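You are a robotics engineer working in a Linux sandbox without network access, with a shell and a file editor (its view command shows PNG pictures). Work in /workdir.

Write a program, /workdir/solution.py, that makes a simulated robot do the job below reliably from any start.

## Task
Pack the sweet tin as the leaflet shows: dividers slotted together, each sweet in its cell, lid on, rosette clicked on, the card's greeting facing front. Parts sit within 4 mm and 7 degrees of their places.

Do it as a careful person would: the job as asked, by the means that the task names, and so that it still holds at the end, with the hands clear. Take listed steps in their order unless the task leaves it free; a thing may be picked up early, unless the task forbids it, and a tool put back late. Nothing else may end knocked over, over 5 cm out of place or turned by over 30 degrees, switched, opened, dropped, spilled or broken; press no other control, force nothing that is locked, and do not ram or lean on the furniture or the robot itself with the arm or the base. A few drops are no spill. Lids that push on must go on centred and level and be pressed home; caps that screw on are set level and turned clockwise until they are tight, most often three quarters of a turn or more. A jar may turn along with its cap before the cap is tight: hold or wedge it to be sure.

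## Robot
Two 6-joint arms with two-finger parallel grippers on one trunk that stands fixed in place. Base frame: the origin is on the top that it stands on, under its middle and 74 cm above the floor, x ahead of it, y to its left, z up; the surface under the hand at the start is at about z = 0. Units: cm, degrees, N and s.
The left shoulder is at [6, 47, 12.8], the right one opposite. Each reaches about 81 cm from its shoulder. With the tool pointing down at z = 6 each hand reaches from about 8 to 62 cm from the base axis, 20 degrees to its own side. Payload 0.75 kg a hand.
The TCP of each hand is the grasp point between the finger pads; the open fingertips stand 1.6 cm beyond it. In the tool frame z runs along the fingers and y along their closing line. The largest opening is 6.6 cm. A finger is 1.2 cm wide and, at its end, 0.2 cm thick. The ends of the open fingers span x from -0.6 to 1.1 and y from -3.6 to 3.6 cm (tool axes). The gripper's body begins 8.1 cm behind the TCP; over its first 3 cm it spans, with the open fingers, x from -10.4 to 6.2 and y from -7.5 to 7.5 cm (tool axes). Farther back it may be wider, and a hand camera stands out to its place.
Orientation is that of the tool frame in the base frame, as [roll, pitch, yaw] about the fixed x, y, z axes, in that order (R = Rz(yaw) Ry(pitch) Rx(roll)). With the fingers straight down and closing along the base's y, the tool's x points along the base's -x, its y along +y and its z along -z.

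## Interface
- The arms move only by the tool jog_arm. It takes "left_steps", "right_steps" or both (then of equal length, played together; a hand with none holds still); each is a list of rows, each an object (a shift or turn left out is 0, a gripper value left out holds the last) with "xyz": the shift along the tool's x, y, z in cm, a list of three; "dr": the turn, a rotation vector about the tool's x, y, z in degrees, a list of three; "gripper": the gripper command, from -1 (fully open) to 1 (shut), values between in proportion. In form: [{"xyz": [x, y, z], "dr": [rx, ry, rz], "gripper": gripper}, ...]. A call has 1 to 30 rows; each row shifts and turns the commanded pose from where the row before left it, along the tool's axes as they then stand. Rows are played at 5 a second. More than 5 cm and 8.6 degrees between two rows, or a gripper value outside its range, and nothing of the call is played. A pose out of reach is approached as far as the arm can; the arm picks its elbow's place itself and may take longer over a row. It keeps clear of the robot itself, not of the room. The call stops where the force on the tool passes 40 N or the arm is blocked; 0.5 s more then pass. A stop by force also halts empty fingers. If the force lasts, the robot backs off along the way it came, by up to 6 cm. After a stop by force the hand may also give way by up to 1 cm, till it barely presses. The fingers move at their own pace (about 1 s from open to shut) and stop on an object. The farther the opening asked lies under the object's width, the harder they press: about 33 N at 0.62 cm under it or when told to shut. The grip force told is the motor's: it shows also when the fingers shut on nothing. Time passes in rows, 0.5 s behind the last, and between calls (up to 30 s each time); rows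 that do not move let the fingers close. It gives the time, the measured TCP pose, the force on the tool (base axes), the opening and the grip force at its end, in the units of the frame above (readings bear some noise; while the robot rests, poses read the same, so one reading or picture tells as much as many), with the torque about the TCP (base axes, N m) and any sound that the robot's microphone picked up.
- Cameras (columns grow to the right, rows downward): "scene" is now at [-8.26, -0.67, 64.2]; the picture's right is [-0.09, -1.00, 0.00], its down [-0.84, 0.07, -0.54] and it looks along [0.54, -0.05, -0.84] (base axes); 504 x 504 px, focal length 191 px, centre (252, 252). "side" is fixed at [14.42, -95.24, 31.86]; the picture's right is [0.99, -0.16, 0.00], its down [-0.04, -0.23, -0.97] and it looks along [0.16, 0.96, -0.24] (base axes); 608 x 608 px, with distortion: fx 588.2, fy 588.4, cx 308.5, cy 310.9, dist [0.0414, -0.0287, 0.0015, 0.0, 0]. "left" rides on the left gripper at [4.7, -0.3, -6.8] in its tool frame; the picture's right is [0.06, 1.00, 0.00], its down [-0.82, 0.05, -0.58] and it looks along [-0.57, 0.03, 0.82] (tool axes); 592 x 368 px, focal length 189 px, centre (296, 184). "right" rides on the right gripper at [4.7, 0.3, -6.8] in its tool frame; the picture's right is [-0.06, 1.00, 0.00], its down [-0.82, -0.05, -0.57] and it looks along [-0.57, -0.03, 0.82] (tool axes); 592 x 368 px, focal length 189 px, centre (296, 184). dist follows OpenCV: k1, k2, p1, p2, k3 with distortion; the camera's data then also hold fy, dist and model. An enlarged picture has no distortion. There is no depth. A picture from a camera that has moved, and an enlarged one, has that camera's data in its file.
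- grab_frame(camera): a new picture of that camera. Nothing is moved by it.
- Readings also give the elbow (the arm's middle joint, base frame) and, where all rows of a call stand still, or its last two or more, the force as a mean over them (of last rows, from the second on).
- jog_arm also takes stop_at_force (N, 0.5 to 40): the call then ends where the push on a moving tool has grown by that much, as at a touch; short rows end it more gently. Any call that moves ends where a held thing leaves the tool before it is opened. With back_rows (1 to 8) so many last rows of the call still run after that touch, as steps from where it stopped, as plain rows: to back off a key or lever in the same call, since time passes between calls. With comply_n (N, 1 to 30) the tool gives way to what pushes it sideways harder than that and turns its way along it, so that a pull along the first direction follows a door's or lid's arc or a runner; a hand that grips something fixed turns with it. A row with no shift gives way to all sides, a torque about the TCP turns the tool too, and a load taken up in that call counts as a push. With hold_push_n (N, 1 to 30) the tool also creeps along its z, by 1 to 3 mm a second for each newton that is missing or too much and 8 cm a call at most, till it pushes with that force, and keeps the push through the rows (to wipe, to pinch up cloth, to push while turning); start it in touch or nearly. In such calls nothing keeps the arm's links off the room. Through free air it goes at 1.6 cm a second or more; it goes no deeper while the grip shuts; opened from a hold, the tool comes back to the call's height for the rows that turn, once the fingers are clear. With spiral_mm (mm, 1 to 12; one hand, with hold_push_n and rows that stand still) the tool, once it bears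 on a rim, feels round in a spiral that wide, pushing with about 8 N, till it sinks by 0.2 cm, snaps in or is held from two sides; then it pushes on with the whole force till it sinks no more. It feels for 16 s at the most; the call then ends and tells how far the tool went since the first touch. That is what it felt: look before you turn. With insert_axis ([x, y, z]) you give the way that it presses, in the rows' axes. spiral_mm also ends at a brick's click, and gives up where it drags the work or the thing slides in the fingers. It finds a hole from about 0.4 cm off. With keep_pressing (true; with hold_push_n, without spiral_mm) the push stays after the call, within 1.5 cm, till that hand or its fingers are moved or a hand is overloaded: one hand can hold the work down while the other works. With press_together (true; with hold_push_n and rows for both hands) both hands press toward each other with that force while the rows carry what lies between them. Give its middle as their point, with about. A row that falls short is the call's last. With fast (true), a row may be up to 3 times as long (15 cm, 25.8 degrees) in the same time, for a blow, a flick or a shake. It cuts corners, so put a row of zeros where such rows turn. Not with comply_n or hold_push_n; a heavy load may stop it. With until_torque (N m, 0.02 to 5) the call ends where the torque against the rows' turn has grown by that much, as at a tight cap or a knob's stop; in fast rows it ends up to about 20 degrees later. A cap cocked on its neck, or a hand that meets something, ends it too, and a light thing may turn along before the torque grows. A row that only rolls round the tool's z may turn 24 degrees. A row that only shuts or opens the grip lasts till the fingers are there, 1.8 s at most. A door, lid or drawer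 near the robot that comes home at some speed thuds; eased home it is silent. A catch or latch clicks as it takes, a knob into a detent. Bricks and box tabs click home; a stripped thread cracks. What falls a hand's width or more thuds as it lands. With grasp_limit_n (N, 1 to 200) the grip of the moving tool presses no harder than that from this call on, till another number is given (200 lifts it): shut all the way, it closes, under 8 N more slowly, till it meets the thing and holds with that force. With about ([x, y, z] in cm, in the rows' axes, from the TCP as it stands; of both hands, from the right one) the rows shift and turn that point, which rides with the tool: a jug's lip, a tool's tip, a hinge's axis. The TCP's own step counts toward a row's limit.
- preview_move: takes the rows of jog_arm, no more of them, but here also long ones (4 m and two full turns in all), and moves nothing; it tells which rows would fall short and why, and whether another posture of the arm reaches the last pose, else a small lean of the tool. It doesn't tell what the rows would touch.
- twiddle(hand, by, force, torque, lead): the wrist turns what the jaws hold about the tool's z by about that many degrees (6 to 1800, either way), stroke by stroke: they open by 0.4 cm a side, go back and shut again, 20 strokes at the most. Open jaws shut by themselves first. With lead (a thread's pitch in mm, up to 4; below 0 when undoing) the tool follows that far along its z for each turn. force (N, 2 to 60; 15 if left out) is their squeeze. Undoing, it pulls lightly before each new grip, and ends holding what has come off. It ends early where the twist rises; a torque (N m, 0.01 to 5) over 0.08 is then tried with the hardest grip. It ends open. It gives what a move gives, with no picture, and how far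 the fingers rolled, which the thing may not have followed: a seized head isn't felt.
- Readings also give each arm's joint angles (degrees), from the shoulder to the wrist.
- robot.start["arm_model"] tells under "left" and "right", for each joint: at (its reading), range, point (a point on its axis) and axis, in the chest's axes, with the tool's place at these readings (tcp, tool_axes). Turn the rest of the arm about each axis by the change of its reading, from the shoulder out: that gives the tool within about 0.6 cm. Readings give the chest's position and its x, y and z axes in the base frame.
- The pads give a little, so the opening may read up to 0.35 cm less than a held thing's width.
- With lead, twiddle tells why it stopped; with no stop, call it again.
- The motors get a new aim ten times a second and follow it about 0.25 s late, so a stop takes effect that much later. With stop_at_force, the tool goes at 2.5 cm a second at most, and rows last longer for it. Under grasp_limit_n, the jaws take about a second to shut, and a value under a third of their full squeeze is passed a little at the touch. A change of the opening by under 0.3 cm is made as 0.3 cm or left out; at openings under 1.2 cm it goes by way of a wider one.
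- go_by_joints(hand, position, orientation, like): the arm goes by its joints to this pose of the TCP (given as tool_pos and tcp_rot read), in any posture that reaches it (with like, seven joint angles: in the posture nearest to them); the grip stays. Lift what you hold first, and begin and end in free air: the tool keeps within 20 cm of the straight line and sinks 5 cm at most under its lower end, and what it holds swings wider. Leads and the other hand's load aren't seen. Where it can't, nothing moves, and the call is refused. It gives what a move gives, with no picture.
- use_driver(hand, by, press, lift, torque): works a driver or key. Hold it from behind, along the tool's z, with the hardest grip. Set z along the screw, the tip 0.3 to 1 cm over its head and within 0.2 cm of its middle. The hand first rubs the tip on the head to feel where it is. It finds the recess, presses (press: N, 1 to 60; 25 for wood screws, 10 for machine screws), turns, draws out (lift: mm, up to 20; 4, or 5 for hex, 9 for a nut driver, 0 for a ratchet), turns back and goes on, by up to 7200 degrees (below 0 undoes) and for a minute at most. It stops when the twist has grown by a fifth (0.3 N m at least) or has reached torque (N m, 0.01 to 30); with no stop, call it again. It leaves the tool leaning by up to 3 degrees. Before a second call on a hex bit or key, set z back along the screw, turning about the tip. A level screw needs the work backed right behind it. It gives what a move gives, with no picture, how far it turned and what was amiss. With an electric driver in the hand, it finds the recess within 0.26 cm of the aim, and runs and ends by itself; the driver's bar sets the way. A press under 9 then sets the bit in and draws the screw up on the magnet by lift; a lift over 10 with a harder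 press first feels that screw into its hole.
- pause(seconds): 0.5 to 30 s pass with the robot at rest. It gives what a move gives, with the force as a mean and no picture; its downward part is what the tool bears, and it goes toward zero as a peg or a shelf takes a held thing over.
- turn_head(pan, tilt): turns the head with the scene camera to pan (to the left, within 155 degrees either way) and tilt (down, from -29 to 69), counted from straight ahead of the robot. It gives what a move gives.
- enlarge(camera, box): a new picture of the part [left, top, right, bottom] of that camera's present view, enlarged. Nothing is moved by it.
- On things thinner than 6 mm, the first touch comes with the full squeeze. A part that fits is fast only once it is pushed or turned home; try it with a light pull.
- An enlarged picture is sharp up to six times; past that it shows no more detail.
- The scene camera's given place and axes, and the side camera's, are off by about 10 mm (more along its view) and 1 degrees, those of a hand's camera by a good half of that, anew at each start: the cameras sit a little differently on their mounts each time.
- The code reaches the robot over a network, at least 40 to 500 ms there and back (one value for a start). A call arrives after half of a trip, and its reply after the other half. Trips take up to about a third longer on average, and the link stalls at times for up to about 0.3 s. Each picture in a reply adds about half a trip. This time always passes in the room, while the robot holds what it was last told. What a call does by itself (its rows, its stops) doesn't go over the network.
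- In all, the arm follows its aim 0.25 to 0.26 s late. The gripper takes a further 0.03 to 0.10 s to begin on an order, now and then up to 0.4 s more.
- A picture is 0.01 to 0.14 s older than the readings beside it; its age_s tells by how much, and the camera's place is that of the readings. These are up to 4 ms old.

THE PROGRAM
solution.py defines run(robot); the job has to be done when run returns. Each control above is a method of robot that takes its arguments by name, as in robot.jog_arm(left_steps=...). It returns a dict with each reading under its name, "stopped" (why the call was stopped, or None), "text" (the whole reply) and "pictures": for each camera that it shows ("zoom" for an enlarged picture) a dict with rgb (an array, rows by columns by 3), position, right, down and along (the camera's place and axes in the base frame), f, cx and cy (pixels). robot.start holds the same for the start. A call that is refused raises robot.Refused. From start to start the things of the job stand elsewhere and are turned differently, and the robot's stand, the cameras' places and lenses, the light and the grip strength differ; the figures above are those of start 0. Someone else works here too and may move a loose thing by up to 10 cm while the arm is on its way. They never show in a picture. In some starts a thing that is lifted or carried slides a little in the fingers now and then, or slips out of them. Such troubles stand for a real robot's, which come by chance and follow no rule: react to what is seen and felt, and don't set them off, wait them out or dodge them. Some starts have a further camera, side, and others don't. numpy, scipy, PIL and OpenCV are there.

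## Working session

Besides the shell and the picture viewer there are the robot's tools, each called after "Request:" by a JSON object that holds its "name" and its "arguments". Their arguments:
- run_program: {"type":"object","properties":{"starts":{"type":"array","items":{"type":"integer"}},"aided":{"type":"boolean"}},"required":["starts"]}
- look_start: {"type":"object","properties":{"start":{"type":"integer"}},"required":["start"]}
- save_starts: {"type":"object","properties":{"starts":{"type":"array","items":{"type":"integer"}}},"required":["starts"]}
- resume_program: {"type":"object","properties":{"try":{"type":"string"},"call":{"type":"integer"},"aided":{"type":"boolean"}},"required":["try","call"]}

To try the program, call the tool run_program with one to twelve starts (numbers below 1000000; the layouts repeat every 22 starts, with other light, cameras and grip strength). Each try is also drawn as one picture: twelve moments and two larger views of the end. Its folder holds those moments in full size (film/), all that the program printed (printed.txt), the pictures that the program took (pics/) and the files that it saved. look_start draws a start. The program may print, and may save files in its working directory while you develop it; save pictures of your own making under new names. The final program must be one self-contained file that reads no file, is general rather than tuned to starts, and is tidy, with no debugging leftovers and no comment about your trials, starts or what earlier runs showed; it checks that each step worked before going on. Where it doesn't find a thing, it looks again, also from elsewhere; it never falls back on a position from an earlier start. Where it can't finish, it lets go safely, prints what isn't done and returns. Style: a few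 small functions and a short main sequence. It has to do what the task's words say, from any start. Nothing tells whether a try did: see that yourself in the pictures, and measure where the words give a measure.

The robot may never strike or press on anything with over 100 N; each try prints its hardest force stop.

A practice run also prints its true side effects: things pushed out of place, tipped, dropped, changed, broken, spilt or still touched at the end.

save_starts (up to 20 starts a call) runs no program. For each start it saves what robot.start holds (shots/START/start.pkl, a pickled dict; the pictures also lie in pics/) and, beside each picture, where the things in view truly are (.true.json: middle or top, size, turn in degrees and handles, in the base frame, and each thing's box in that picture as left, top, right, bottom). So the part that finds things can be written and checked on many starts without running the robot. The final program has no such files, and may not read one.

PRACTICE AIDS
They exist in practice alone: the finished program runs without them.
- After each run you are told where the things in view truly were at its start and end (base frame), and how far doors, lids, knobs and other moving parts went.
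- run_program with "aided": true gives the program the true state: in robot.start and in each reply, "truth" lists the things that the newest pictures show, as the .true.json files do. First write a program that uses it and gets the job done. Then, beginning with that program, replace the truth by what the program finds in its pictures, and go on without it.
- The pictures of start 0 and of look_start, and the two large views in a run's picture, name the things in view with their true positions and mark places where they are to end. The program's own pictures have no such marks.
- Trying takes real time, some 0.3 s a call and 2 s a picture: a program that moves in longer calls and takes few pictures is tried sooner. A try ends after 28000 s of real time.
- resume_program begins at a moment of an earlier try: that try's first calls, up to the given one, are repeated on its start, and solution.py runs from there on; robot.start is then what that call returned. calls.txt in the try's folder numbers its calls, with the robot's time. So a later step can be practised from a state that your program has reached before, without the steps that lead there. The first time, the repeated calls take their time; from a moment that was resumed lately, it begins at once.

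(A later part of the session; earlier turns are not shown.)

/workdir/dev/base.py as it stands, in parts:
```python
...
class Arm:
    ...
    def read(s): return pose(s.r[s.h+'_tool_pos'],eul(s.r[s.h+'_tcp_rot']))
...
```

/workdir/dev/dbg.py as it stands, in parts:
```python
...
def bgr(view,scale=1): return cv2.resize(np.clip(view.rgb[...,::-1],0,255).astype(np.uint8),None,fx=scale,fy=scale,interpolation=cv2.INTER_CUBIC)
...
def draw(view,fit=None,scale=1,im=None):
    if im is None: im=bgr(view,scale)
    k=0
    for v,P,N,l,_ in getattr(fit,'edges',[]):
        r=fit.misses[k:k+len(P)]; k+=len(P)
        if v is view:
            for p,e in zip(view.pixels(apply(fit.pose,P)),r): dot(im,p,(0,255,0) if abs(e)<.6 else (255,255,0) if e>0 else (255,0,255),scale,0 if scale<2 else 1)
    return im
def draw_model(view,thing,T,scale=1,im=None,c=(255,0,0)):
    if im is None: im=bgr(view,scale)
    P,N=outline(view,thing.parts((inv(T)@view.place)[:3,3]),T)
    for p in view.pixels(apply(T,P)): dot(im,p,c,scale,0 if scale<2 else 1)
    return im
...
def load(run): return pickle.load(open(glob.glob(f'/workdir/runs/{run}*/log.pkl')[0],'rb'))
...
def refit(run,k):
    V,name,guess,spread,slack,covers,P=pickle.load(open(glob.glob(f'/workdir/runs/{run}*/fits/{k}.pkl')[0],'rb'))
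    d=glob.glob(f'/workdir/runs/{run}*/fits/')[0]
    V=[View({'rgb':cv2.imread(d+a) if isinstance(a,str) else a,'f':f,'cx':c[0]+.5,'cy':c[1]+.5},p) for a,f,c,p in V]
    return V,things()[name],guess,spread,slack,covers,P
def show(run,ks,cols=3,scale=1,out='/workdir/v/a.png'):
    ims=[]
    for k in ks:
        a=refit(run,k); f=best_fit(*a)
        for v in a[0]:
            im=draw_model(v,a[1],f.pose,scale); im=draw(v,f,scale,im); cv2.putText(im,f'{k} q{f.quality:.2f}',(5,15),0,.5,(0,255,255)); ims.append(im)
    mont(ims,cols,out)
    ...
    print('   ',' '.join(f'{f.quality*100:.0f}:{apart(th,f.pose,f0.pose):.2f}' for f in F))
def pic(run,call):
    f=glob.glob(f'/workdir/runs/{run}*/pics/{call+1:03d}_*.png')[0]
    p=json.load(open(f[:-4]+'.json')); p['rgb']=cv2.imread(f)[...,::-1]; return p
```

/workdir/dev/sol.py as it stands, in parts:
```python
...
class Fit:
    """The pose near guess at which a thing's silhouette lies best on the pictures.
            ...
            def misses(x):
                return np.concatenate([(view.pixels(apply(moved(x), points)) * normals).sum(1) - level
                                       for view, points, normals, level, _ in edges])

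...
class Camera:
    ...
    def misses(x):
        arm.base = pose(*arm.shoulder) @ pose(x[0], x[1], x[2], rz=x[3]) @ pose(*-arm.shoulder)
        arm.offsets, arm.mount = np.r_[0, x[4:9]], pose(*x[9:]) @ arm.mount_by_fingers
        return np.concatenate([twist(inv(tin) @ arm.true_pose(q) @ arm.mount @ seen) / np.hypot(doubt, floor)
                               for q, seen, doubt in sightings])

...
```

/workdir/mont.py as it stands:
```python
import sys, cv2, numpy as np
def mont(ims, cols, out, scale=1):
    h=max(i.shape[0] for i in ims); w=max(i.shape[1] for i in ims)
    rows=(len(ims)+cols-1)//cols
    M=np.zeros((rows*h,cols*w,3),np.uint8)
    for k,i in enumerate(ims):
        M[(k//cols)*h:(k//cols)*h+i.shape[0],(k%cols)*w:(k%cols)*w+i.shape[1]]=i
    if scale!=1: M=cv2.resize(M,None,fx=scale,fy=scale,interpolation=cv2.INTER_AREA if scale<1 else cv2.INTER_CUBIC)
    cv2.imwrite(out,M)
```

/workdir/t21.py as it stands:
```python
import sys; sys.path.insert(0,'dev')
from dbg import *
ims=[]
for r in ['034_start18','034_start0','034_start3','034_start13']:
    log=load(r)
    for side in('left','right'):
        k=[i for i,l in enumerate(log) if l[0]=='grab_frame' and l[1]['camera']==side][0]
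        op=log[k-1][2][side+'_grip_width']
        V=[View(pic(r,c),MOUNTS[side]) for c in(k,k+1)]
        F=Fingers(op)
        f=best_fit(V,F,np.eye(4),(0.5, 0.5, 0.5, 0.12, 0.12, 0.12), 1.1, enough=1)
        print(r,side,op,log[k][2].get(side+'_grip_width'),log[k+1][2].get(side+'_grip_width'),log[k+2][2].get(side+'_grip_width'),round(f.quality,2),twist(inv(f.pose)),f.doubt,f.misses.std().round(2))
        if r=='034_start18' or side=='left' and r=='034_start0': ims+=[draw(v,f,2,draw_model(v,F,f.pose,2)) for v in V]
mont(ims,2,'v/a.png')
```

```bash
cd /workdir && python - <<'E'
s=open('dev/dbg.py').read()
s=s[:s.index('def pic(run,call)')]+'''import functools
@functools.lru_cache(None)
def pic_files(run):
    F=sorted([f for f in glob.glob(f'/workdir/runs/{run}*/pics/*.png') if '/000_' not in f],key=lambda f:int(f.split('/')[-1].split('_')[0]))
    K=[i for i,l in enumerate(load(run)) if l[0] in('grab_frame','enlarge')]
    return dict(zip(K,F))
def pic(run,call):
    f=pic_files(run)[call]
    p=json.load(open(f[:-4]+'.json')); p['rgb']=cv2.imread(f)[...,::-1]; return p
'''
open('dev/dbg.py','w').write(s)
E
python t21.py
```

```text
034_start18 left 4.29 None None 4.29 0.75 [ 0.28 -0.18 -0.45 -0.45  0.51  0.83] [0.01 0.01 0.03 0.22 0.17 0.17] 1.39
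034_start18 right 4.29 None None 6.6 0.87 [-0.88 -0.68  0.45  0.13  0.61 -0.03] [0.   0.   0.01 0.16 0.11 0.09] 0.65
034_start0 left 4.3 None None 4.3 0.97 [ 1.1  -0.11  0.01 -0.28  0.05 -0.22] [0.01 0.01 0.02 0.18 0.16 0.2 ] 0.38
034_start0 right 4.3 None None 4.3 0.97 [ 0.28  0.71  0.18  0.28  0.21 -0.43] [0.01 0.   0.01 0.17 0.13 0.14] 0.35
034_start3 left 4.29 None None 4.29 0.93 [ 0.3   0.25  0.47  0.11 -0.04 -0.48] [0.01 0.01 0.01 0.17 0.13 0.15] 0.56
034_start3 right 4.29 None None 4.29 0.96 [-0.43 -0.36  0.46 -0.11  0.66 -0.02] [0.   0.   0.01 0.15 0.11 0.1 ] 0.46
034_start13 left 4.29 None None 4.29 0.77 [-0.43 -0.02  1.12 -0.1  -0.02 -0.22] [0.   0.01 0.01 0.18 0.11 0.13] 0.71
034_start13 right 4.29 None None 4.29 0.97 [-0.17 -0.14 -0.46  0.14 -0.27 -0.04] [0.01 0.   0.01 0.17 0.13 0.12] 0.21
```

View /workdir/v/a.png

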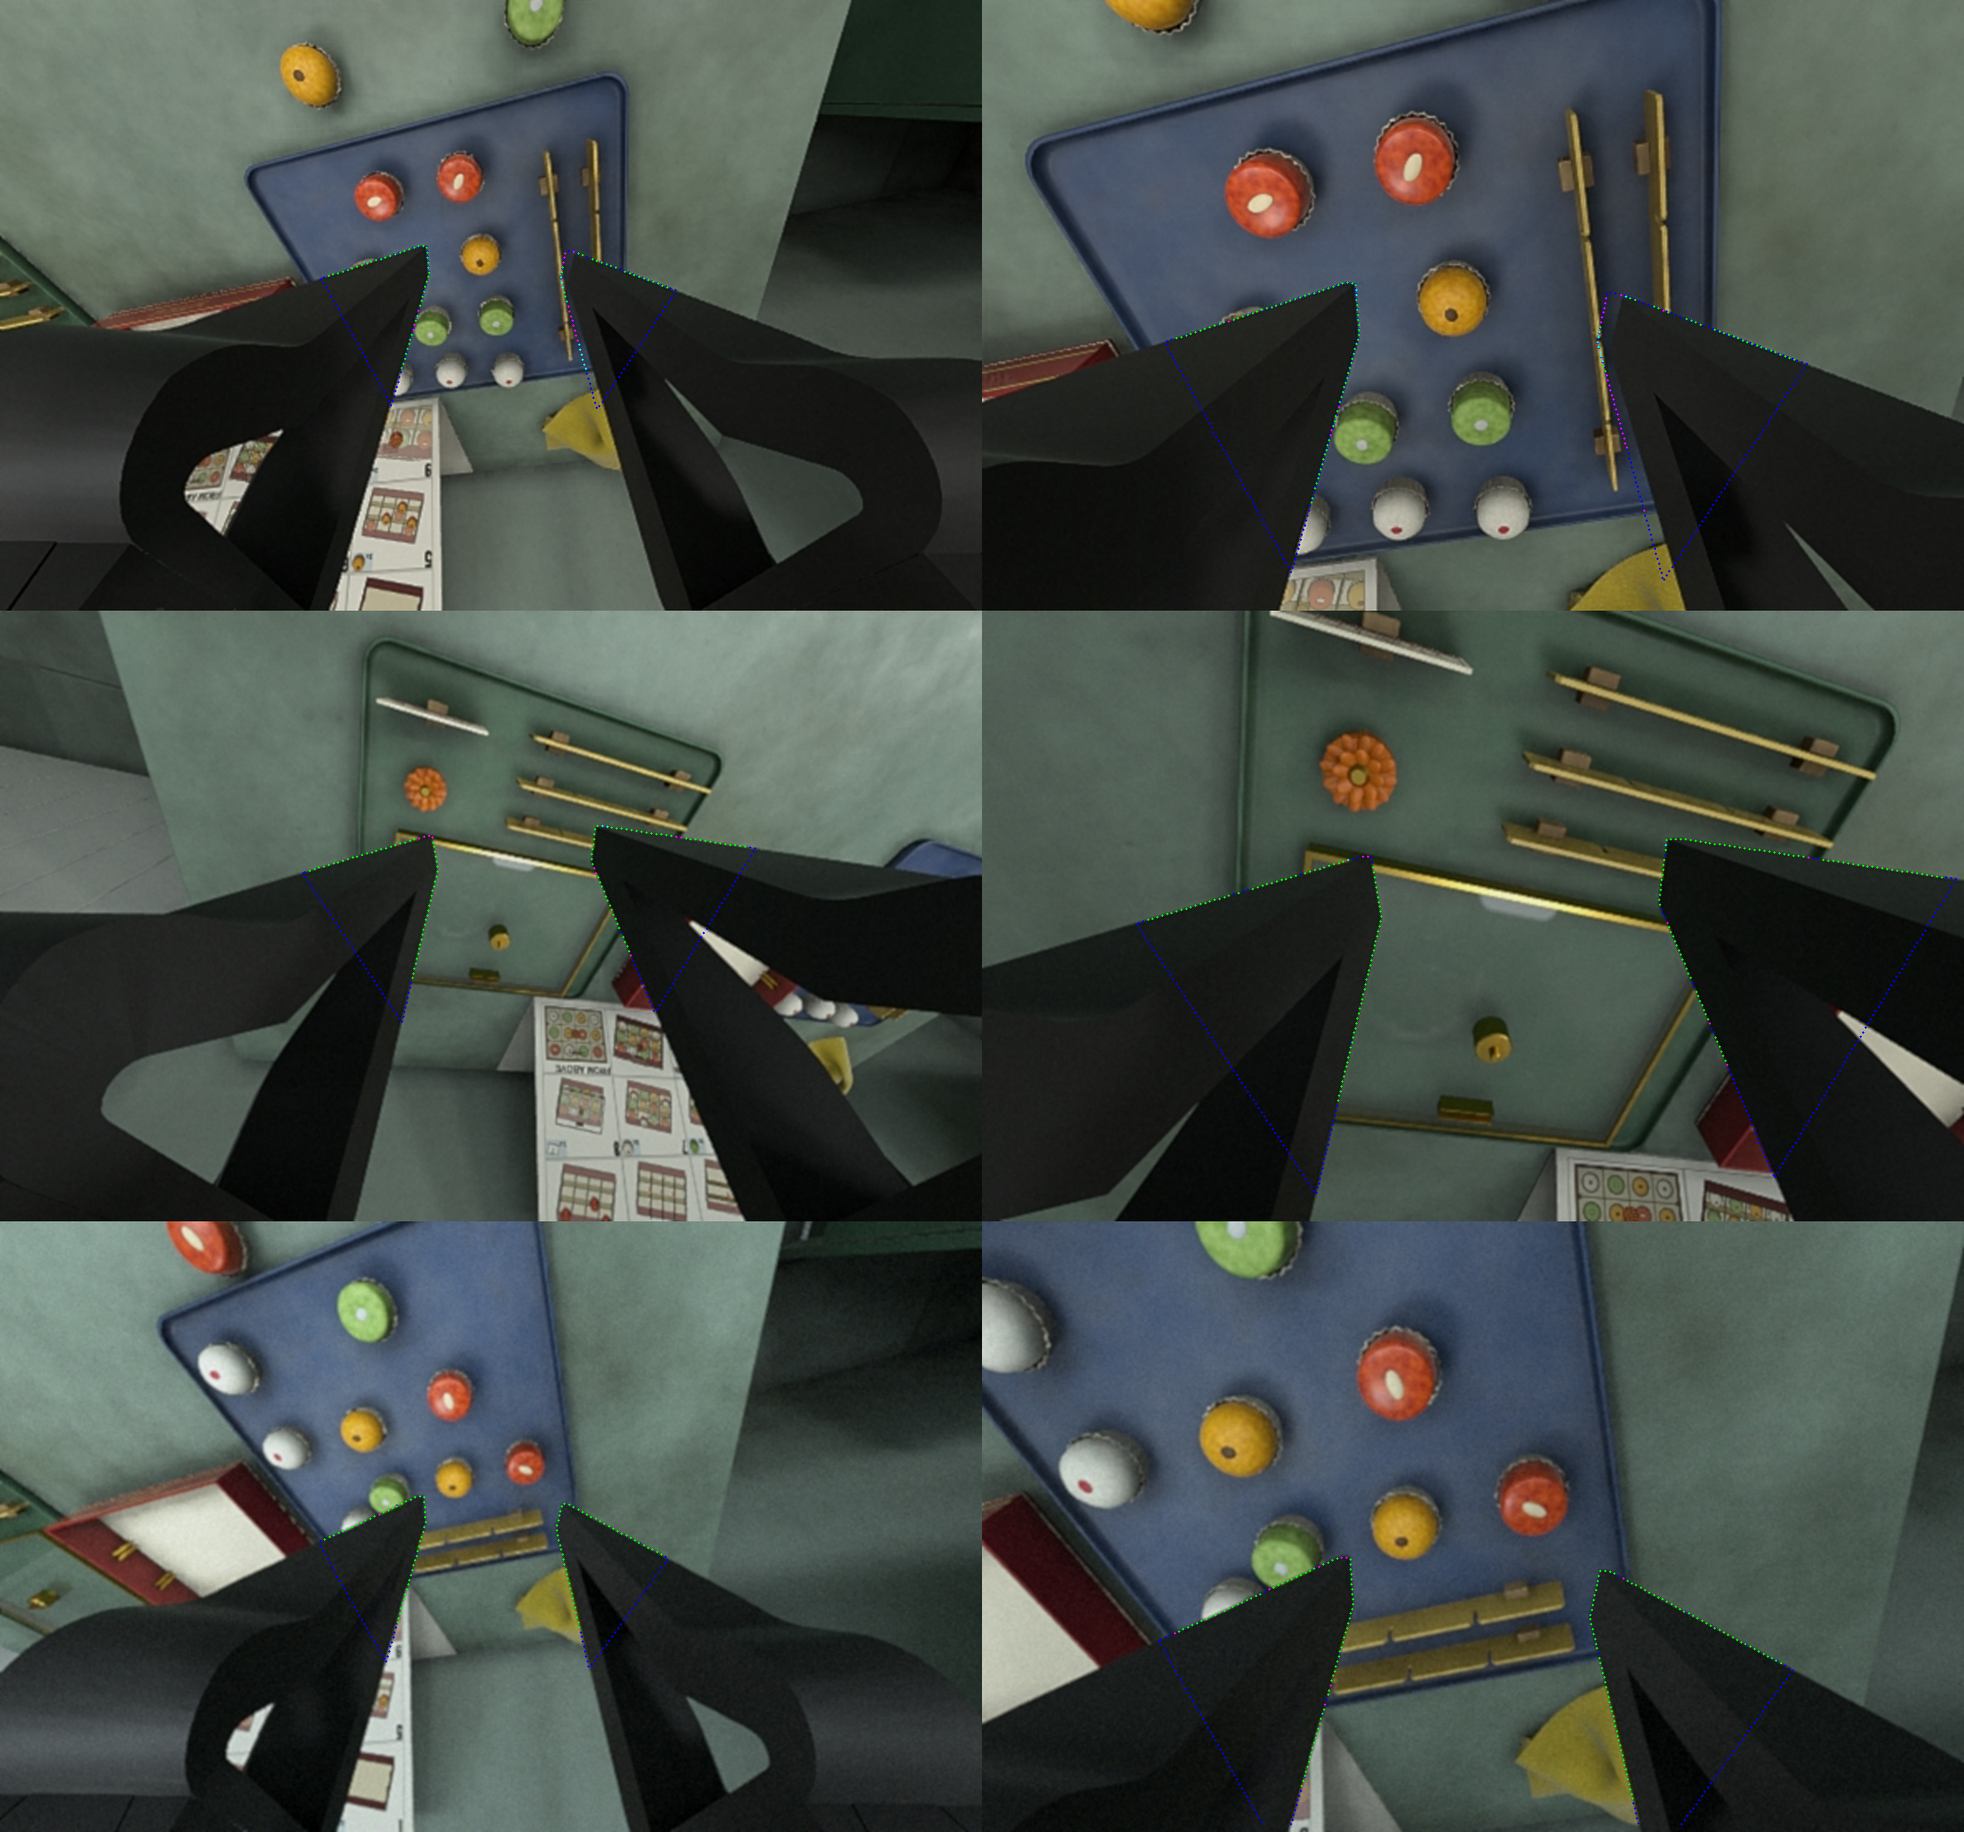

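```bash
cd /workdir && grep -v '^$' runs/034_start0/printed.txt | sed -n '/STATE s0/,/STATE s1/p' | grep -v scene | cut -c1-170 | head -70; grep -v '^$' runs/034_start0/printed.txt | sed -n '/STATE s15/,$p' | grep -v scene| cut -c1-170 | head -60
```

```text
STATE s0 call 95 time 136.8
plan long divider left 0.25 [ 42.45  26.16   0.57  -0.     0.   -90.  ] [ 22.71  -1.13   0.6    0.     0.   -89.14] [ 0. -0.  0.]
  #32 long divider q0.91 n276 d [ 0.17  0.19  0.26 -0.    0.    0.25]
  #33 long divider q0.85 n299 d [-0.07  0.01  0.05 -0.    0.    0.05]
  #34 long divider q0.92 n285 d [-0.04  0.02 -0.01 -0.    0.   -0.02]
took long divider 0.07 [ 0.    0.06 -0.01 -0.2   0.01 -0.02]
  #35 tin q0.83 n288 d [-0.06  0.01  0.02  0.85  0.57 -0.01]
  #36 long divider q0.77 n433 d [ 0.07 -0.    0.16 -0.   -1.29 -0.09]
stage 0 miss [ 0.26 -0.25  0.24 -1.03 -1.64 -0.37] held [ 6.36 -0.   -2.85 -0.   -1.3  -0.09]
  #37 tin q0.80 n298 d [ 0.01 -0.01  0.03  0.79  0.5  -0.  ]
  #38 long divider q0.73 n513 d [-0.01 -0.02  0.68 -0.18 -5.53 -0.17]
stage 0 miss [ 0.   -0.07  0.66 -0.25 -5.33 -0.19] held [ 6.34 -0.02 -2.17 -0.18 -6.83 -0.26]
  #39 tin q0.83 n437 d [ 0.02 -0.    0.06  0.63  0.43  0.  ]
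  #40 long divider q0.63 n503 d [ 0.11 -0.01  0.38 -0.23 -3.13 -0.06]
stage 0 miss [ 0.04 -0.03  0.46 -0.14 -3.09 -0.06] held [ 6.4  -0.02 -1.78 -0.41 -9.95 -0.32]
  #41 tin q0.85 n304 d [-0.01  0.    0.04  0.29  0.44 -0.04]
  #42 long divider q0.62 n499 d [ 0.06 -0.01  0.23 -0.38 -2.04 -0.1 ]
stage 0 miss [ 0.02 -0.    0.34 -0.22 -2.15 -0.09] held [  6.42  -0.03  -1.54  -0.78 -11.99  -0.44]
  #43 tin q0.82 n341 d [ 0.   -0.01  0.04  0.43  0.43 -0.01]
  #44 long divider q0.45 n500 d [-0.12  0.04 -0.36  0.13  2.97  0.32]
stage 0 miss [-0.2  -0.04 -0.38 -0.19  3.04  0.18] held [ 6.38  0.01 -1.92 -0.68 -9.02 -0.13]
  #45 tin q0.82 n341 d [0.02 0.01 0.06 0.52 0.45 0.02]
  #46 long divider q0.82 n335 d [-0.17 -0.   -0.87  0.61  7.84  0.11]
stage 0 miss [-0.24 -0.05 -0.9   0.33  7.95  0.02] held [ 6.34 -0.01 -2.81 -0.07 -1.18 -0.02]
  #47 tin q0.80 n284 d [-0.02  0.01  0.05  0.99  0.53 -0.01]
  #48 long divider q0.77 n510 d [-0.09 -0.01  0.63 -0.13 -5.25 -0.19]
stage 0 miss [-0.12 -0.01  0.69 -0.64 -5.23 -0.19] held [ 6.24 -0.02 -2.18 -0.2  -6.43 -0.21]
  #49 tin q0.84 n350 d [ 0.01 -0.03  0.05  0.66  0.5  -0.03]
  #50 long divider q0.69 n495 d [ 0.19 -0.    0.38 -0.19 -3.19 -0.07]
stage 0 miss [ 0.15 -0.04  0.4   0.04 -3.04  0.04] held [ 6.39 -0.02 -1.79 -0.39 -9.62 -0.28]
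  #51 tin q0.85 n310 d [-0.01  0.01  0.04  0.64  0.5  -0.02]
  #52 long divider q0.74 n370 d [-0.17  0.02 -0.76  0.35  6.85  0.19]
stage 0 miss [-0.2  -0.02 -0.72  0.48  6.77  0.22] held [ 6.34 -0.   -2.56 -0.04 -2.77 -0.09]
  #53 tin q0.80 n300 d [0.01 0.02 0.06 0.73 0.46 0.05]
  #54 long divider q0.70 n481 d [-0.12  0.    0.41 -0.07 -3.46 -0.09]
stage 0 miss [-0.1  -0.01  0.42 -0.25 -3.52 -0.16] held [ 6.2   0.   -2.15 -0.12 -6.23 -0.18]
  #55 tin q0.86 n326 d [-0.   -0.02  0.04  0.66  0.51 -0.03]
  #56 long divider q0.65 n493 d [ 0.07 -0.01  0.33 -0.33 -2.93 -0.04]
stage 0 miss [ 0.03 -0.01  0.46 -0.32 -2.96 -0.09] held [ 6.23 -0.01 -1.82 -0.45 -9.16 -0.23]
  #57 tin q0.86 n315 d [ 0.01 -0.    0.07  0.6   0.49 -0.05]
  #58 long divider q0.53 n503 d [ 0.26  0.01  0.42 -0.33 -3.7   0.05]
stage 0 miss [ 0.23 -0.06  0.42 -0.39 -3.64  0.05] held [  6.42   0.    -1.37  -0.79 -12.86  -0.19]
TROUBLE the long divider does not line up
  #59 tin q1.00 n421 d [ 0.02  0.66 -0.    0.01 -0.02 -2.16]
tin [ 19.96  -1.19   0.     0.     0.   -89.16] berth [ 20.  -1.   0.   0.   0. -90.]
  #60 tin q0.80 n317 d [-0.   -0.01  0.05  0.35  0.45 -0.06]
  #61 long divider q0.73 n488 d [ 0.07 -0.09 -0.19  0.43  1.71 -0.51]
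stage 0 miss [-0.15  0.22  0.21  0.03  1.43 -0.13] held [  6.53  -0.08  -1.54  -0.29 -11.15  -0.66]
  #62 tin q0.83 n347 d [ 0.19  0.02  0.04  0.29  0.4  -0.21]
  #63 long divider q0.77 n432 d [-0.29  0.08 -0.82  0.28  7.21  0.58]
stage 0 miss [-0.56  0.03 -0.76  0.15  7.43  0.99] held [ 6.4  -0.01 -2.4  -0.03 -3.94 -0.07]
  #64 tin q0.82 n289 d [-0.02  0.    0.06  0.66  0.48 -0.01]
  #65 long divider q0.66 n486 d [-0.11  0.01  0.36 -0.25 -3.42  0.02]
stage 0 miss [-0.04 -0.02  0.44 -0.75 -3.7  -0.07] held [ 6.27  0.   -2.05 -0.29 -7.36 -0.06]
  #66 tin q0.88 n327 d [ 0.   -0.01  0.05  0.7   0.49 -0.05]
  #67 long divider q0.59 n503 d [ 0.26 -0.01  0.46 -0.25 -4.13 -0.12]
stage 0 miss [ 0.24 -0.05  0.54 -0.44 -4.13  0.08] held [  6.47  -0.    -1.56  -0.53 -11.49  -0.18]
  #68 tin q0.84 n369 d [-0.01  0.04  0.03  0.22  0.39  0.04]
  #69 long divider q0.73 n416 d [-0.19  0.   -0.67  0.62  6.27  0.05]
stage 0 miss [-0.21 -0.06 -0.68  0.96  6.4   0.26] held [ 6.42 -0.01 -2.26  0.09 -5.22 -0.1 ]
  #70 tin q0.84 n285 d [-0.   -0.04  0.03  0.56  0.41  0.05]
  #71 long divider q0.72 n482 d [ 0.02  0.    0.32 -0.28 -2.72  0.02]
stage 0 miss [ 0.04  0.02  0.31 -0.78 -2.77  0.12] held [ 6.41 -0.   -1.94 -0.2  -7.94 -0.09]
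  #72 tin q0.83 n363 d [ 0.01  0.04  0.06  0.46  0.46 -0.09]
  #73 long divider q0.80 n381 d [-0.1   0.   -0.54  0.17  4.64  0.05]
stage 0 miss [-0.07  0.02 -0.57  0.11  4.54  0.24] held [ 6.38 -0.   -2.49 -0.03 -3.3  -0.04]
  #74 tin q0.82 n289 d [ 0.   -0.02  0.06  0.7   0.42  0.12]
  #75 long divider q0.62 n515 d [-0.04  0.    0.64 -0.3  -5.62 -0.05]
stage 0 miss [-0.02 -0.02  0.61 -0.54 -5.56 -0.38] held [ 6.31 -0.   -1.85 -0.33 -8.92 -0.1 ]
  #76 tin q0.87 n329 d [ 0.   -0.    0.02  0.46  0.46 -0.08]
STATE s15 call 893 time 1130.6
plan coconut laddoo left 0.52 [ 21.66  15.72   0.22  -0.     0.   -60.  ] [ 14.61   6.66   0.6    0.     0.   -44.71] [ 0. 20.  0.]
  #302 coconut laddoo q0.89 n218 d [ 0.03 -0.14  0.23 -0.   -0.   -0.  ]
  #303 coconut laddoo q0.86 n190 d [ 0.09  0.05 -0.06  0.    0.    0.  ]
  #304 coconut laddoo q0.90 n208 d [-0.03  0.04  0.12 -0.    0.    0.  ]
took coconut laddoo 3.45 [-0.08 -0.01 -0.04  0.1  -0.21 -0.17]
  #305 tin q0.76 n140 d [-0.16 -0.2  -0.12 -0.02  0.07  0.38]
  #306 coconut laddoo q0.72 n194 d [0.05 0.02 0.03 0.   0.   0.  ]
stage 0 miss [ 0.39 -0.01  0.44 -0.03  0.11 -0.42] held [  0.42   0.02  -3.54   0.07 -19.79  -0.19]
  #307 tin q0.72 n151 d [-0.01  0.03 -0.12 -0.02  0.1  -0.02]
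  #308 coconut laddoo q0.70 n185 d [ 0.01  0.   -0.02  0.    0.    0.  ]
stage 0 miss [-0.04 -0.08  0.   -0.08 -0.03  0.17] held [  0.43   0.02  -3.56   0.07 -19.79  -0.19]
  #309 tin q0.58 n177 d [ 0.01  0.06 -0.09 -0.05 -0.02  0.16]
TROUBLE the tin is not where it was
  #310 tin q0.90 n375 d [ 0.23  0.62  0.02  0.11  0.   -2.38]
tin [ 19.94  -1.4    0.     0.     0.   -89.38] berth [ 20.   -0.8   0.    0.    0.  -90. ]
TROUBLE the left arm fell short: stopped in row 12 (left hand): the held thing left the tool; the commanded pose is now the measured one
  #311 tin q0.90 n377 d [ 0.23  0.63 -0.    0.    0.   -2.38]
tin [ 19.94  -1.4    0.     0.     0.   -89.38] berth [ 20.   -0.8   0.    0.    0.  -90. ]
  #312 tin q0.64 n192 d [ 0.02  0.05 -0.14  0.11 -0.2   0.04]
  #313 coconut laddoo q0.13 n218 d [ 0.55 -0.1   0.13 -0.   -0.    0.  ]
inspect coconut laddoo 0.13 [ 0.55 -0.1   0.13 -0.   -0.    0.  ]
plan coconut laddoo left 0.53 [ 28.7   15.72   0.17   0.     0.   -60.  ] [ 14.4    6.77   0.6    0.     0.   -44.34] [ 0. 20.  0.]
  #324 coconut laddoo q0.86 n179 d [ 0.08 -0.17  0.33 -0.    0.   -0.  ]
  #325 coconut laddoo q0.91 n163 d [ 0.01  0.04  0.02  0.   -0.    0.  ]
  #326 coconut laddoo q0.86 n147 d [ 0.    0.03  0.02  0.    0.   -0.  ]
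took coconut laddoo 3.45 [ 0.01  0.01 -0.05 -0.06  0.06  0.25]
  #327 tin q0.76 n140 d [-0.   -0.04 -0.15 -0.12 -0.21 -0.05]
  #328 coconut laddoo q0.73 n203 d [-0.08  0.02  0.07 -0.    0.   -0.  ]
stage 0 miss [ 0.07 -0.13  0.63 -0.12 -0.02  0.27] held [  0.4    0.02  -3.55  -0.02 -20.06   0.26]
  #329 tin q0.77 n128 d [-0.02  0.02 -0.11 -0.04  0.16  0.04]
  #330 coconut laddoo q0.83 n191 d [-0.  0. -0.  0.  0.  0.]
stage 0 miss [-0.08  0.01 -0.04 -0.49 -0.15  0.01] held [  0.4    0.02  -3.56  -0.02 -20.06   0.26]
  #331 tin q0.59 n165 d [ 0.01  0.08  0.01  0.08 -0.04  0.18]
TROUBLE the tin is not where it was
  #332 tin q0.91 n379 d [ 0.23  0.63 -0.    0.   -0.   -2.38]
tin [ 19.94  -1.4    0.     0.     0.   -89.38] berth [ 20.   -0.8   0.    0.    0.  -90. ]
  #333 tin q0.72 n144 d [ 0.04  0.02 -0.13  0.01 -0.3   0.  ]
  #334 coconut laddoo q0.71 n205 d [ 0. -0.  0. -0.  0. -0.]
stage 0 miss [-0.13 -0.01  0.65  0.21  0.46  0.02] held [  0.4    0.02  -3.55  -0.02 -20.06   0.26]
  #335 tin q0.74 n140 d [-0.05  0.02 -0.13  0.17  0.01  0.02]
  #336 coconut laddoo q0.77 n208 d [-0. -0. -0.  0.  0. -0.]
stage 0 miss [ 0.02 -0.04 -0.06 -0.28  0.13 -0.07] held [  0.4    0.02  -3.55  -0.02 -20.06   0.26]
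  #337 tin q0.59 n172 d [ 0.01  0.09 -0.04  0.08 -0.07  0.17]
TROUBLE the tin is not where it was
  #338 tin q0.90 n377 d [ 0.23  0.63  0.   -0.    0.   -2.38]
tin [ 19.94  -1.4    0.     0.     0.   -89.38] berth [ 20.   -0.8   0.    0.    0.  -90. ]
  #339 tin q0.72 n137 d [-0.01  0.04 -0.15 -0.04  0.32  0.07]
  #340 coconut laddoo q0.76 n221 d [-0. -0.  0. -0.  0. -0.]
stage 0 miss [-0.23 -0.19  0.55 -0.25 -0.13  0.16] held [  0.39   0.02  -3.55  -0.02 -20.06   0.26]
  #341 tin q0.74 n133 d [-0.01  0.01 -0.1   0.01  0.2  -0.07]
  #342 coconut laddoo q0.78 n209 d [-0.    0.   -0.01  0.    0.   -0.  ]
stage 0 miss [-0.03 -0.03  0.01 -0.16  0.18  0.2 ] held [  0.4    0.02  -3.56  -0.02 -20.06   0.26]
  #343 tin q0.59 n162 d [ 0.01  0.06 -0.04  0.   -0.02  0.18]
TROUBLE the tin is not where it was
  #344 tin q0.90 n377 d [ 0.23  0.63 -0.   -0.   -0.01 -2.38]
tin [ 19.94  -1.4    0.     0.     0.   -89.38] berth [ 20.   -0.8   0.    0.    0.  -90. ]
  #345 tin q0.74 n136 d [ 0.01  0.02 -0.12 -0.07 -0.11  0.03]
  #346 coconut laddoo q0.73 n198 d [ 0.   -0.   -0.01 -0.   -0.   -0.  ]
stage 0 miss [-0.07 -0.01  0.58  0.12  0.18 -0.07] held [  0.4    0.02  -3.57  -0.02 -20.06   0.26]
```

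```bash
cd /workdir && cat > t21.py <<'E'
import sys; sys.path.insert(0,'dev')
from dbg import *
show('034_start0',[36,38,46],cols=3)
E
python t21.py
```

```text
(no output)
```

View /workdir/v/a.png

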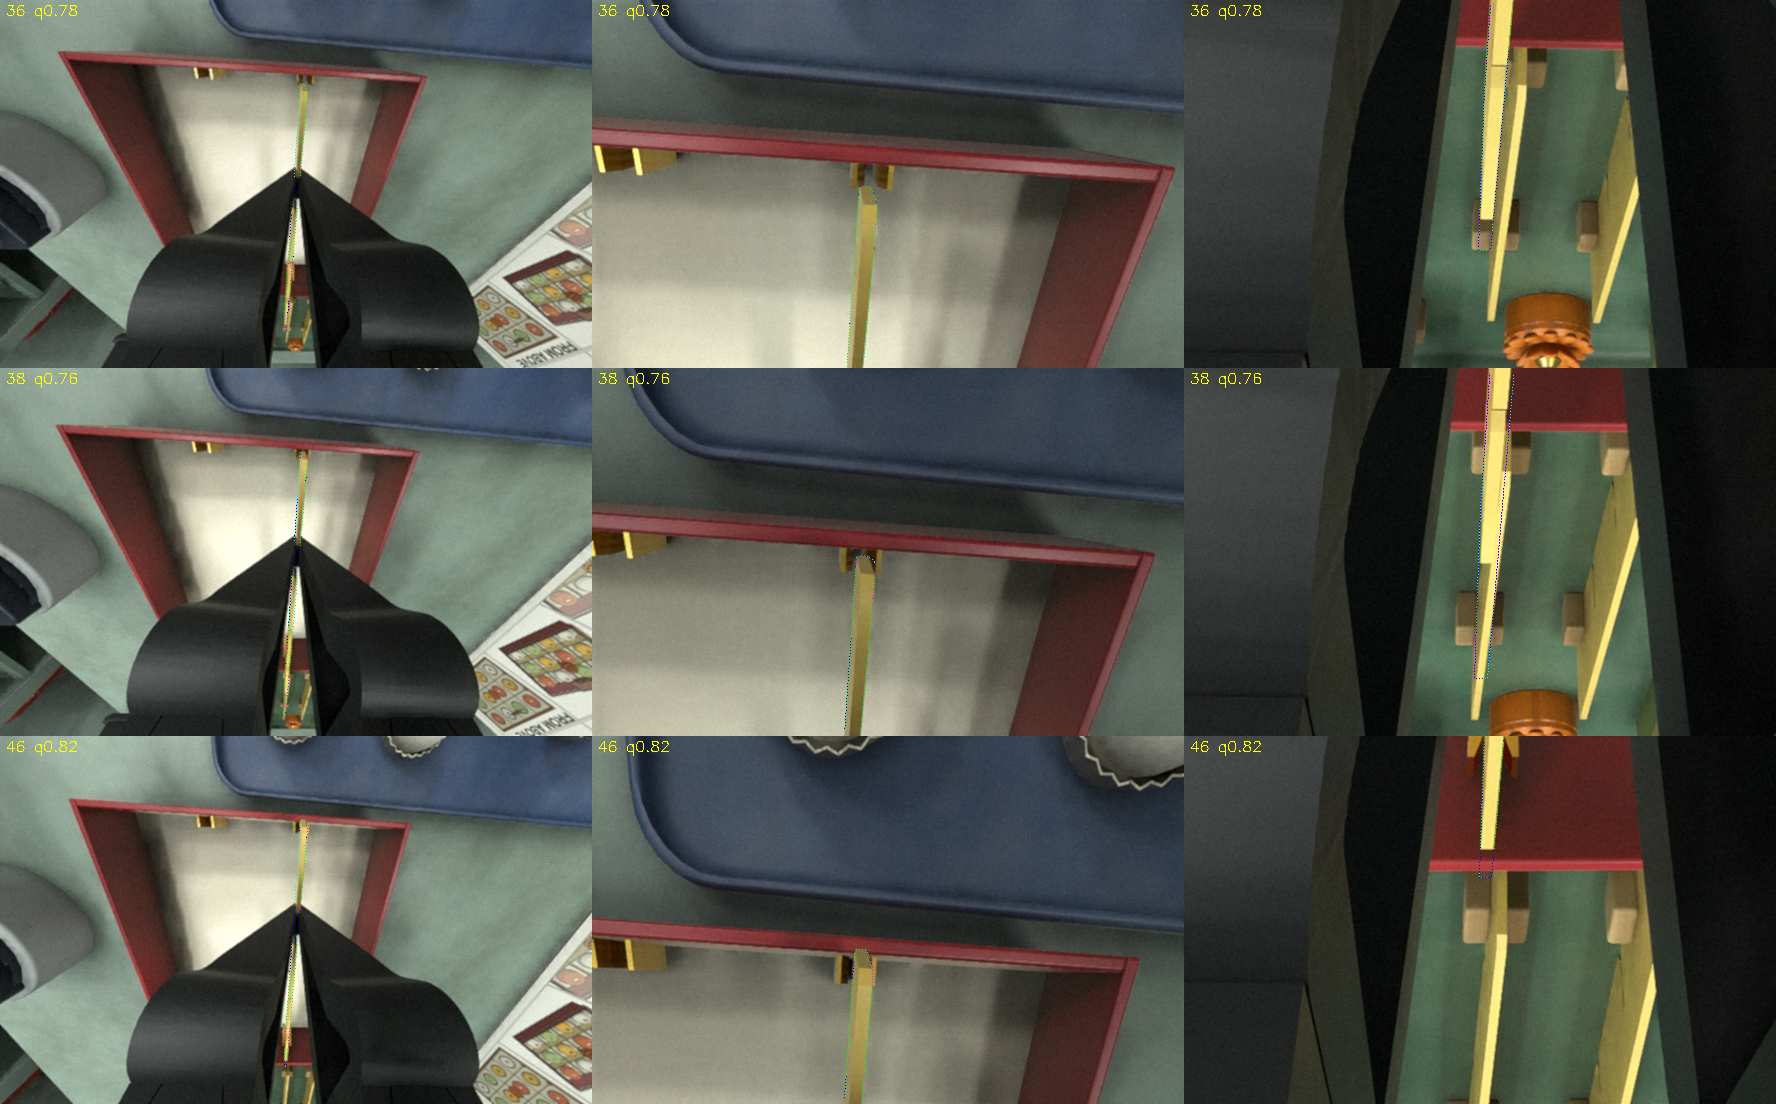

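```bash
cd /workdir && grep -v '^$' runs/034_start3/printed.txt | sed -n '/STATE s2/,$p' | grep -v scene | cut -c1-170 | head -75
```

```text
STATE s2 call 223 time 274.7
plan short divider right 0.33 [ 25.59 -22.68   0.73   0.     0.    89.56] [15.48  2.94  0.6   0.    0.   90.94] [  0. -10.   0.]
  #66 short divider q0.80 n449 d [ 0.22  0.   -0.01  0.   -0.   -0.23]
  #67 short divider q0.81 n473 d [-0.03 -0.   -0.03  0.   -0.   -0.03]
  #68 short divider q0.66 n444 d [-0.07 -0.02  0.05  0.    0.   -0.04]
took short divider 0.08 [-0.19 -0.01  0.07  0.17  0.01 -0.03]
  #69 tin q0.92 n329 d [-0.   -0.02  0.03 -0.72 -0.38 -0.17]
  #70 short divider q0.99 n479 d [-0.09 -0.07 -0.03 -0.17  0.02 -0.18]
stage 0 miss [-0.03  0.02  0.11  0.3  -0.2  -0.2 ] held [ 2.86 -0.07 -3.6  -0.18 10.01 -0.17]
  #71 tin q0.93 n306 d [-0.02 -0.04  0.04 -0.68 -0.38  0.07]
  #72 short divider q0.97 n487 d [ 0.04  0.01 -0.03 -0.01 -0.15 -0.04]
stage 1 miss [ 0.14 -0.09  0.06 -0.21 -0.24 -0.25] held [ 2.9  -0.06 -3.64 -0.19  9.86 -0.21]
down [ 0.07 -0.06  0.02 -0.   -0.14 -0.19] [0.8, 1.4, -0.8]
  #73 tin q0.97 n382 d [-0.09 -0.12 -0.06 -0.48 -0.1  -0.14]
  #74 short divider q0.96 n544 d [ 0.02 -0.02  0.04  0.    0.48 -0.13]
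inspect short divider 0.96 [ 0.02 -0.02  0.04  0.    0.48 -0.13]
STATE s3 call 274 time 335.5
plan short divider right 0.36 [ 28.94 -22.68   0.77   0.     0.    89.57] [20.87  2.85  0.6   0.    0.   90.71] [  0. -10.   0.]
  #75 short divider q0.82 n427 d [ 0.08 -0.07  0.02  0.    0.   -0.24]
  #76 short divider q0.73 n383 d [ 0.05  0.   -0.05  0.    0.   -0.02]
  #77 short divider q0.72 n437 d [-0.19 -0.03  0.07 -0.    0.   -0.05]
took short divider 0.08 [-0.3   0.02  0.14 -0.11 -0.12 -0.2 ]
  #78 tin q0.96 n298 d [ 0.34  0.12  0.06 -0.33  1.27  0.15]
  #79 short divider q1.00 n475 d [-0.01 -0.06 -0.04 -0.06  0.22 -0.22]
stage 0 miss [-0.05  0.27  0.1  -1.61 -0.04 -0.37] held [ 2.82 -0.06 -3.56 -0.08 10.34 -0.22]
  #80 tin q0.91 n304 d [ 0.02  0.01  0.04 -0.29  1.5   0.01]
  #81 short divider q1.00 n481 d [-0.    0.   -0.01 -0.01 -0.06  0.  ]
stage 0 miss [-0.04  0.12  0.09 -0.2  -0.11 -0.18] held [ 2.82 -0.06 -3.57 -0.09 10.27 -0.21]
  #82 tin q0.95 n284 d [ 0.01  0.03  0.06 -0.35  1.19 -0.01]
  #83 short divider q0.97 n475 d [ 0.17 -0.   -0.04 -0.03  0.14 -0.01]
stage 1 miss [ 0.27  0.01  0.02  0.05 -0.08  0.18] held [ 2.98 -0.06 -3.64 -0.12 10.41 -0.22]
  #84 tin q0.94 n307 d [-0.03 -0.03  0.05 -0.38  1.12 -0.03]
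  #85 short divider q0.97 n477 d [-0.06 -0.   -0.02 -0.06 -0.31  0.01]
stage 1 miss [ 0.02 -0.06  0.03 -0.11 -0.6   0.02] held [ 2.92 -0.06 -3.65 -0.18 10.1  -0.2 ]
down [ 0.22 -0.24  1.1  -0.37 -1.05 -0.02] [-1.5, -11.3, 9.0]
  #86 tin q0.97 n330 d [-0.39 -0.11 -0.04 -0.51 -0.06 -0.08]
  #87 short divider q0.21 n471 d [-0.24 -0.01  0.88 -0.   -8.04 -0.07]
inspect short divider 0.21 [-0.24 -0.01  0.88 -0.   -8.04 -0.07]
plan short divider right 0.37 [ 32.35 -22.72   0.73   0.     0.    89.56] [20.82  2.87  0.6   0.    0.   90.73] [  0. -10.   0.]
  #88 short divider q0.76 n411 d [ 0.06 -0.05  0.06 -0.    0.   -0.23]
  #89 short divider q0.76 n445 d [ 0.01 -0.04 -0.05  0.   -0.    0.01]
  #90 short divider q0.71 n418 d [-0.19  0.    0.08 -0.    0.   -0.04]
took short divider 0.08 [-0.21 -0.01  0.04  0.16 -0.12  0.15]
  #91 tin q0.93 n346 d [ 0.21  0.15  0.07 -0.41  0.29  0.1 ]
  #92 short divider q0.99 n472 d [-0.02 -0.06 -0.02 -0.11  0.18 -0.22]
stage 0 miss [-0.32  0.27  0.19 -0.46 -0.02 -0.12] held [ 2.91 -0.06 -3.64 -0.13 10.3  -0.21]
  #93 tin q0.91 n343 d [ 0.07  0.    0.04 -0.46  0.79 -0.02]
  #94 short divider q0.97 n470 d [ 0.01 -0.   -0.01 -0.06 -0.05  0.01]
stage 0 miss [ 0.02  0.12  0.05 -0.56 -0.12 -0.  ] held [ 2.92 -0.06 -3.66 -0.19 10.25 -0.2 ]
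  #95 tin q0.94 n296 d [ 0.14 -0.01  0.05 -0.41  1.16  0.02]
  #96 short divider q0.94 n463 d [ 0.13 -0.   -0.04 -0.08  0.1   0.02]
stage 1 miss [ 0.24  0.13 -0.02 -0.83 -0.03  0.18] held [ 3.04 -0.06 -3.71 -0.27 10.35 -0.18]
  #97 tin q0.91 n314 d [-0.01  0.02  0.04 -0.34  1.12  0.05]
  #98 short divider q0.89 n461 d [ 0.   -0.21  0.05 -5.15  0.36  0.08]
stage 1 miss [ 0.05 -0.25  0.03 -5.31  0.42 -0.06] held [ 3.05 -0.27 -3.66 -5.4  10.72  0.37]
  #99 tin q0.95 n324 d [-0.03  0.01  0.07 -0.32  1.07  0.05]
  #100 short divider q0.73 n417 d [-0.05 -0.11 -0.19 -3.13  3.4   0.5 ]
stage 1 miss [-0.   -0.15 -0.14 -3.03  3.17  0.48] held [ 2.96 -0.4  -3.83 -8.5  14.13  1.  ]
  #101 tin q0.93 n326 d [-0.03  0.01  0.04 -0.41  0.72  0.03]
  #102 short divider q0.67 n418 d [-0.63 -0.07 -0.3  -2.87  5.07  0.98]
stage 1 miss [-0.61 -0.16 -0.26 -2.62  4.9   0.95] held [  2.28  -0.52  -3.95 -11.29  19.24   1.95]
  #103 tin q0.61 n270 d [ 0.08 -0.16  0.05 -0.51  0.52 -0.64]
  #104 short divider q0.56 n408 d [-0.23 -0.07 -0.28 -3.34  6.24  1.68]
stage 1 miss [-0.04 -0.02 -0.2  -3.51  6.02  2.47] held [  1.98  -0.64  -4.12 -14.46  25.59   3.57]
  #105 tin q0.92 n289 d [-0.14  0.06  0.08 -0.55 -0.12  0.43]
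  #106 short divider q0.59 n376 d [-0.94 -0.06 -0.27 -3.5   7.15  2.39]
stage 1 miss [-0.94 -0.21 -0.23 -3.02  6.88  1.97] held [  1.03  -0.77  -3.94 -17.65  32.93   5.81]
  #107 tin q0.88 n226 d [ 0.03  0.01  0.11 -0.41 -0.23 -0.06]
  #108 short divider q0.53 n233 d [ 0.86  0.02 -0.25 -1.9   7.86  3.13]
stage 1 miss [ 0.84 -0.02 -0.26 -2.03  7.93  3.19] held [  1.61  -0.83  -4.61 -19.1   41.14   8.22]
  #109 tin q0.78 n249 d [ 0.15 -0.07  0.17  0.14 -0.54 -0.08]
  #110 short divider q0.31 n291 d [-0.49  0.07 -0.14  0.18  1.95  0.71]
TROUBLE the short divider is not to be made out in the hand
  #111 tin q0.97 n464 d [ 0.37  0.02  0.   -0.02  0.01 -2.26]
tin [20.87  3.34  0.    0.    0.    0.74] berth [20.  2.  0.  0.  0.  0.]
```

```bash
cd /workdir && cat > t21.py <<'E'
import sys; sys.path.insert(0,'dev')
from dbg import *
ims=[]
for k in (71,84,86):
    a=refit('034_start3',k); f=Fit(*a); v=a[0][0]
    ims.append(draw(v,f,2,draw_model(v,a[1],f.pose,2))); print(f.doubt,f.misses.std())
ims.append(bgr(refit('034_start3',85)[0][1],2))
mont(ims,2,'v/a.png')
E
python t21.py
```

```text
[0.03 0.01 0.02 0.12 0.22 0.03] 0.43346553247243597
[0.06 0.01 0.01 0.11 0.31 0.04] 0.6104264161486321
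[0.06 0.02 0.01 0.18 0.09 0.09] 0.42836069461509496
```

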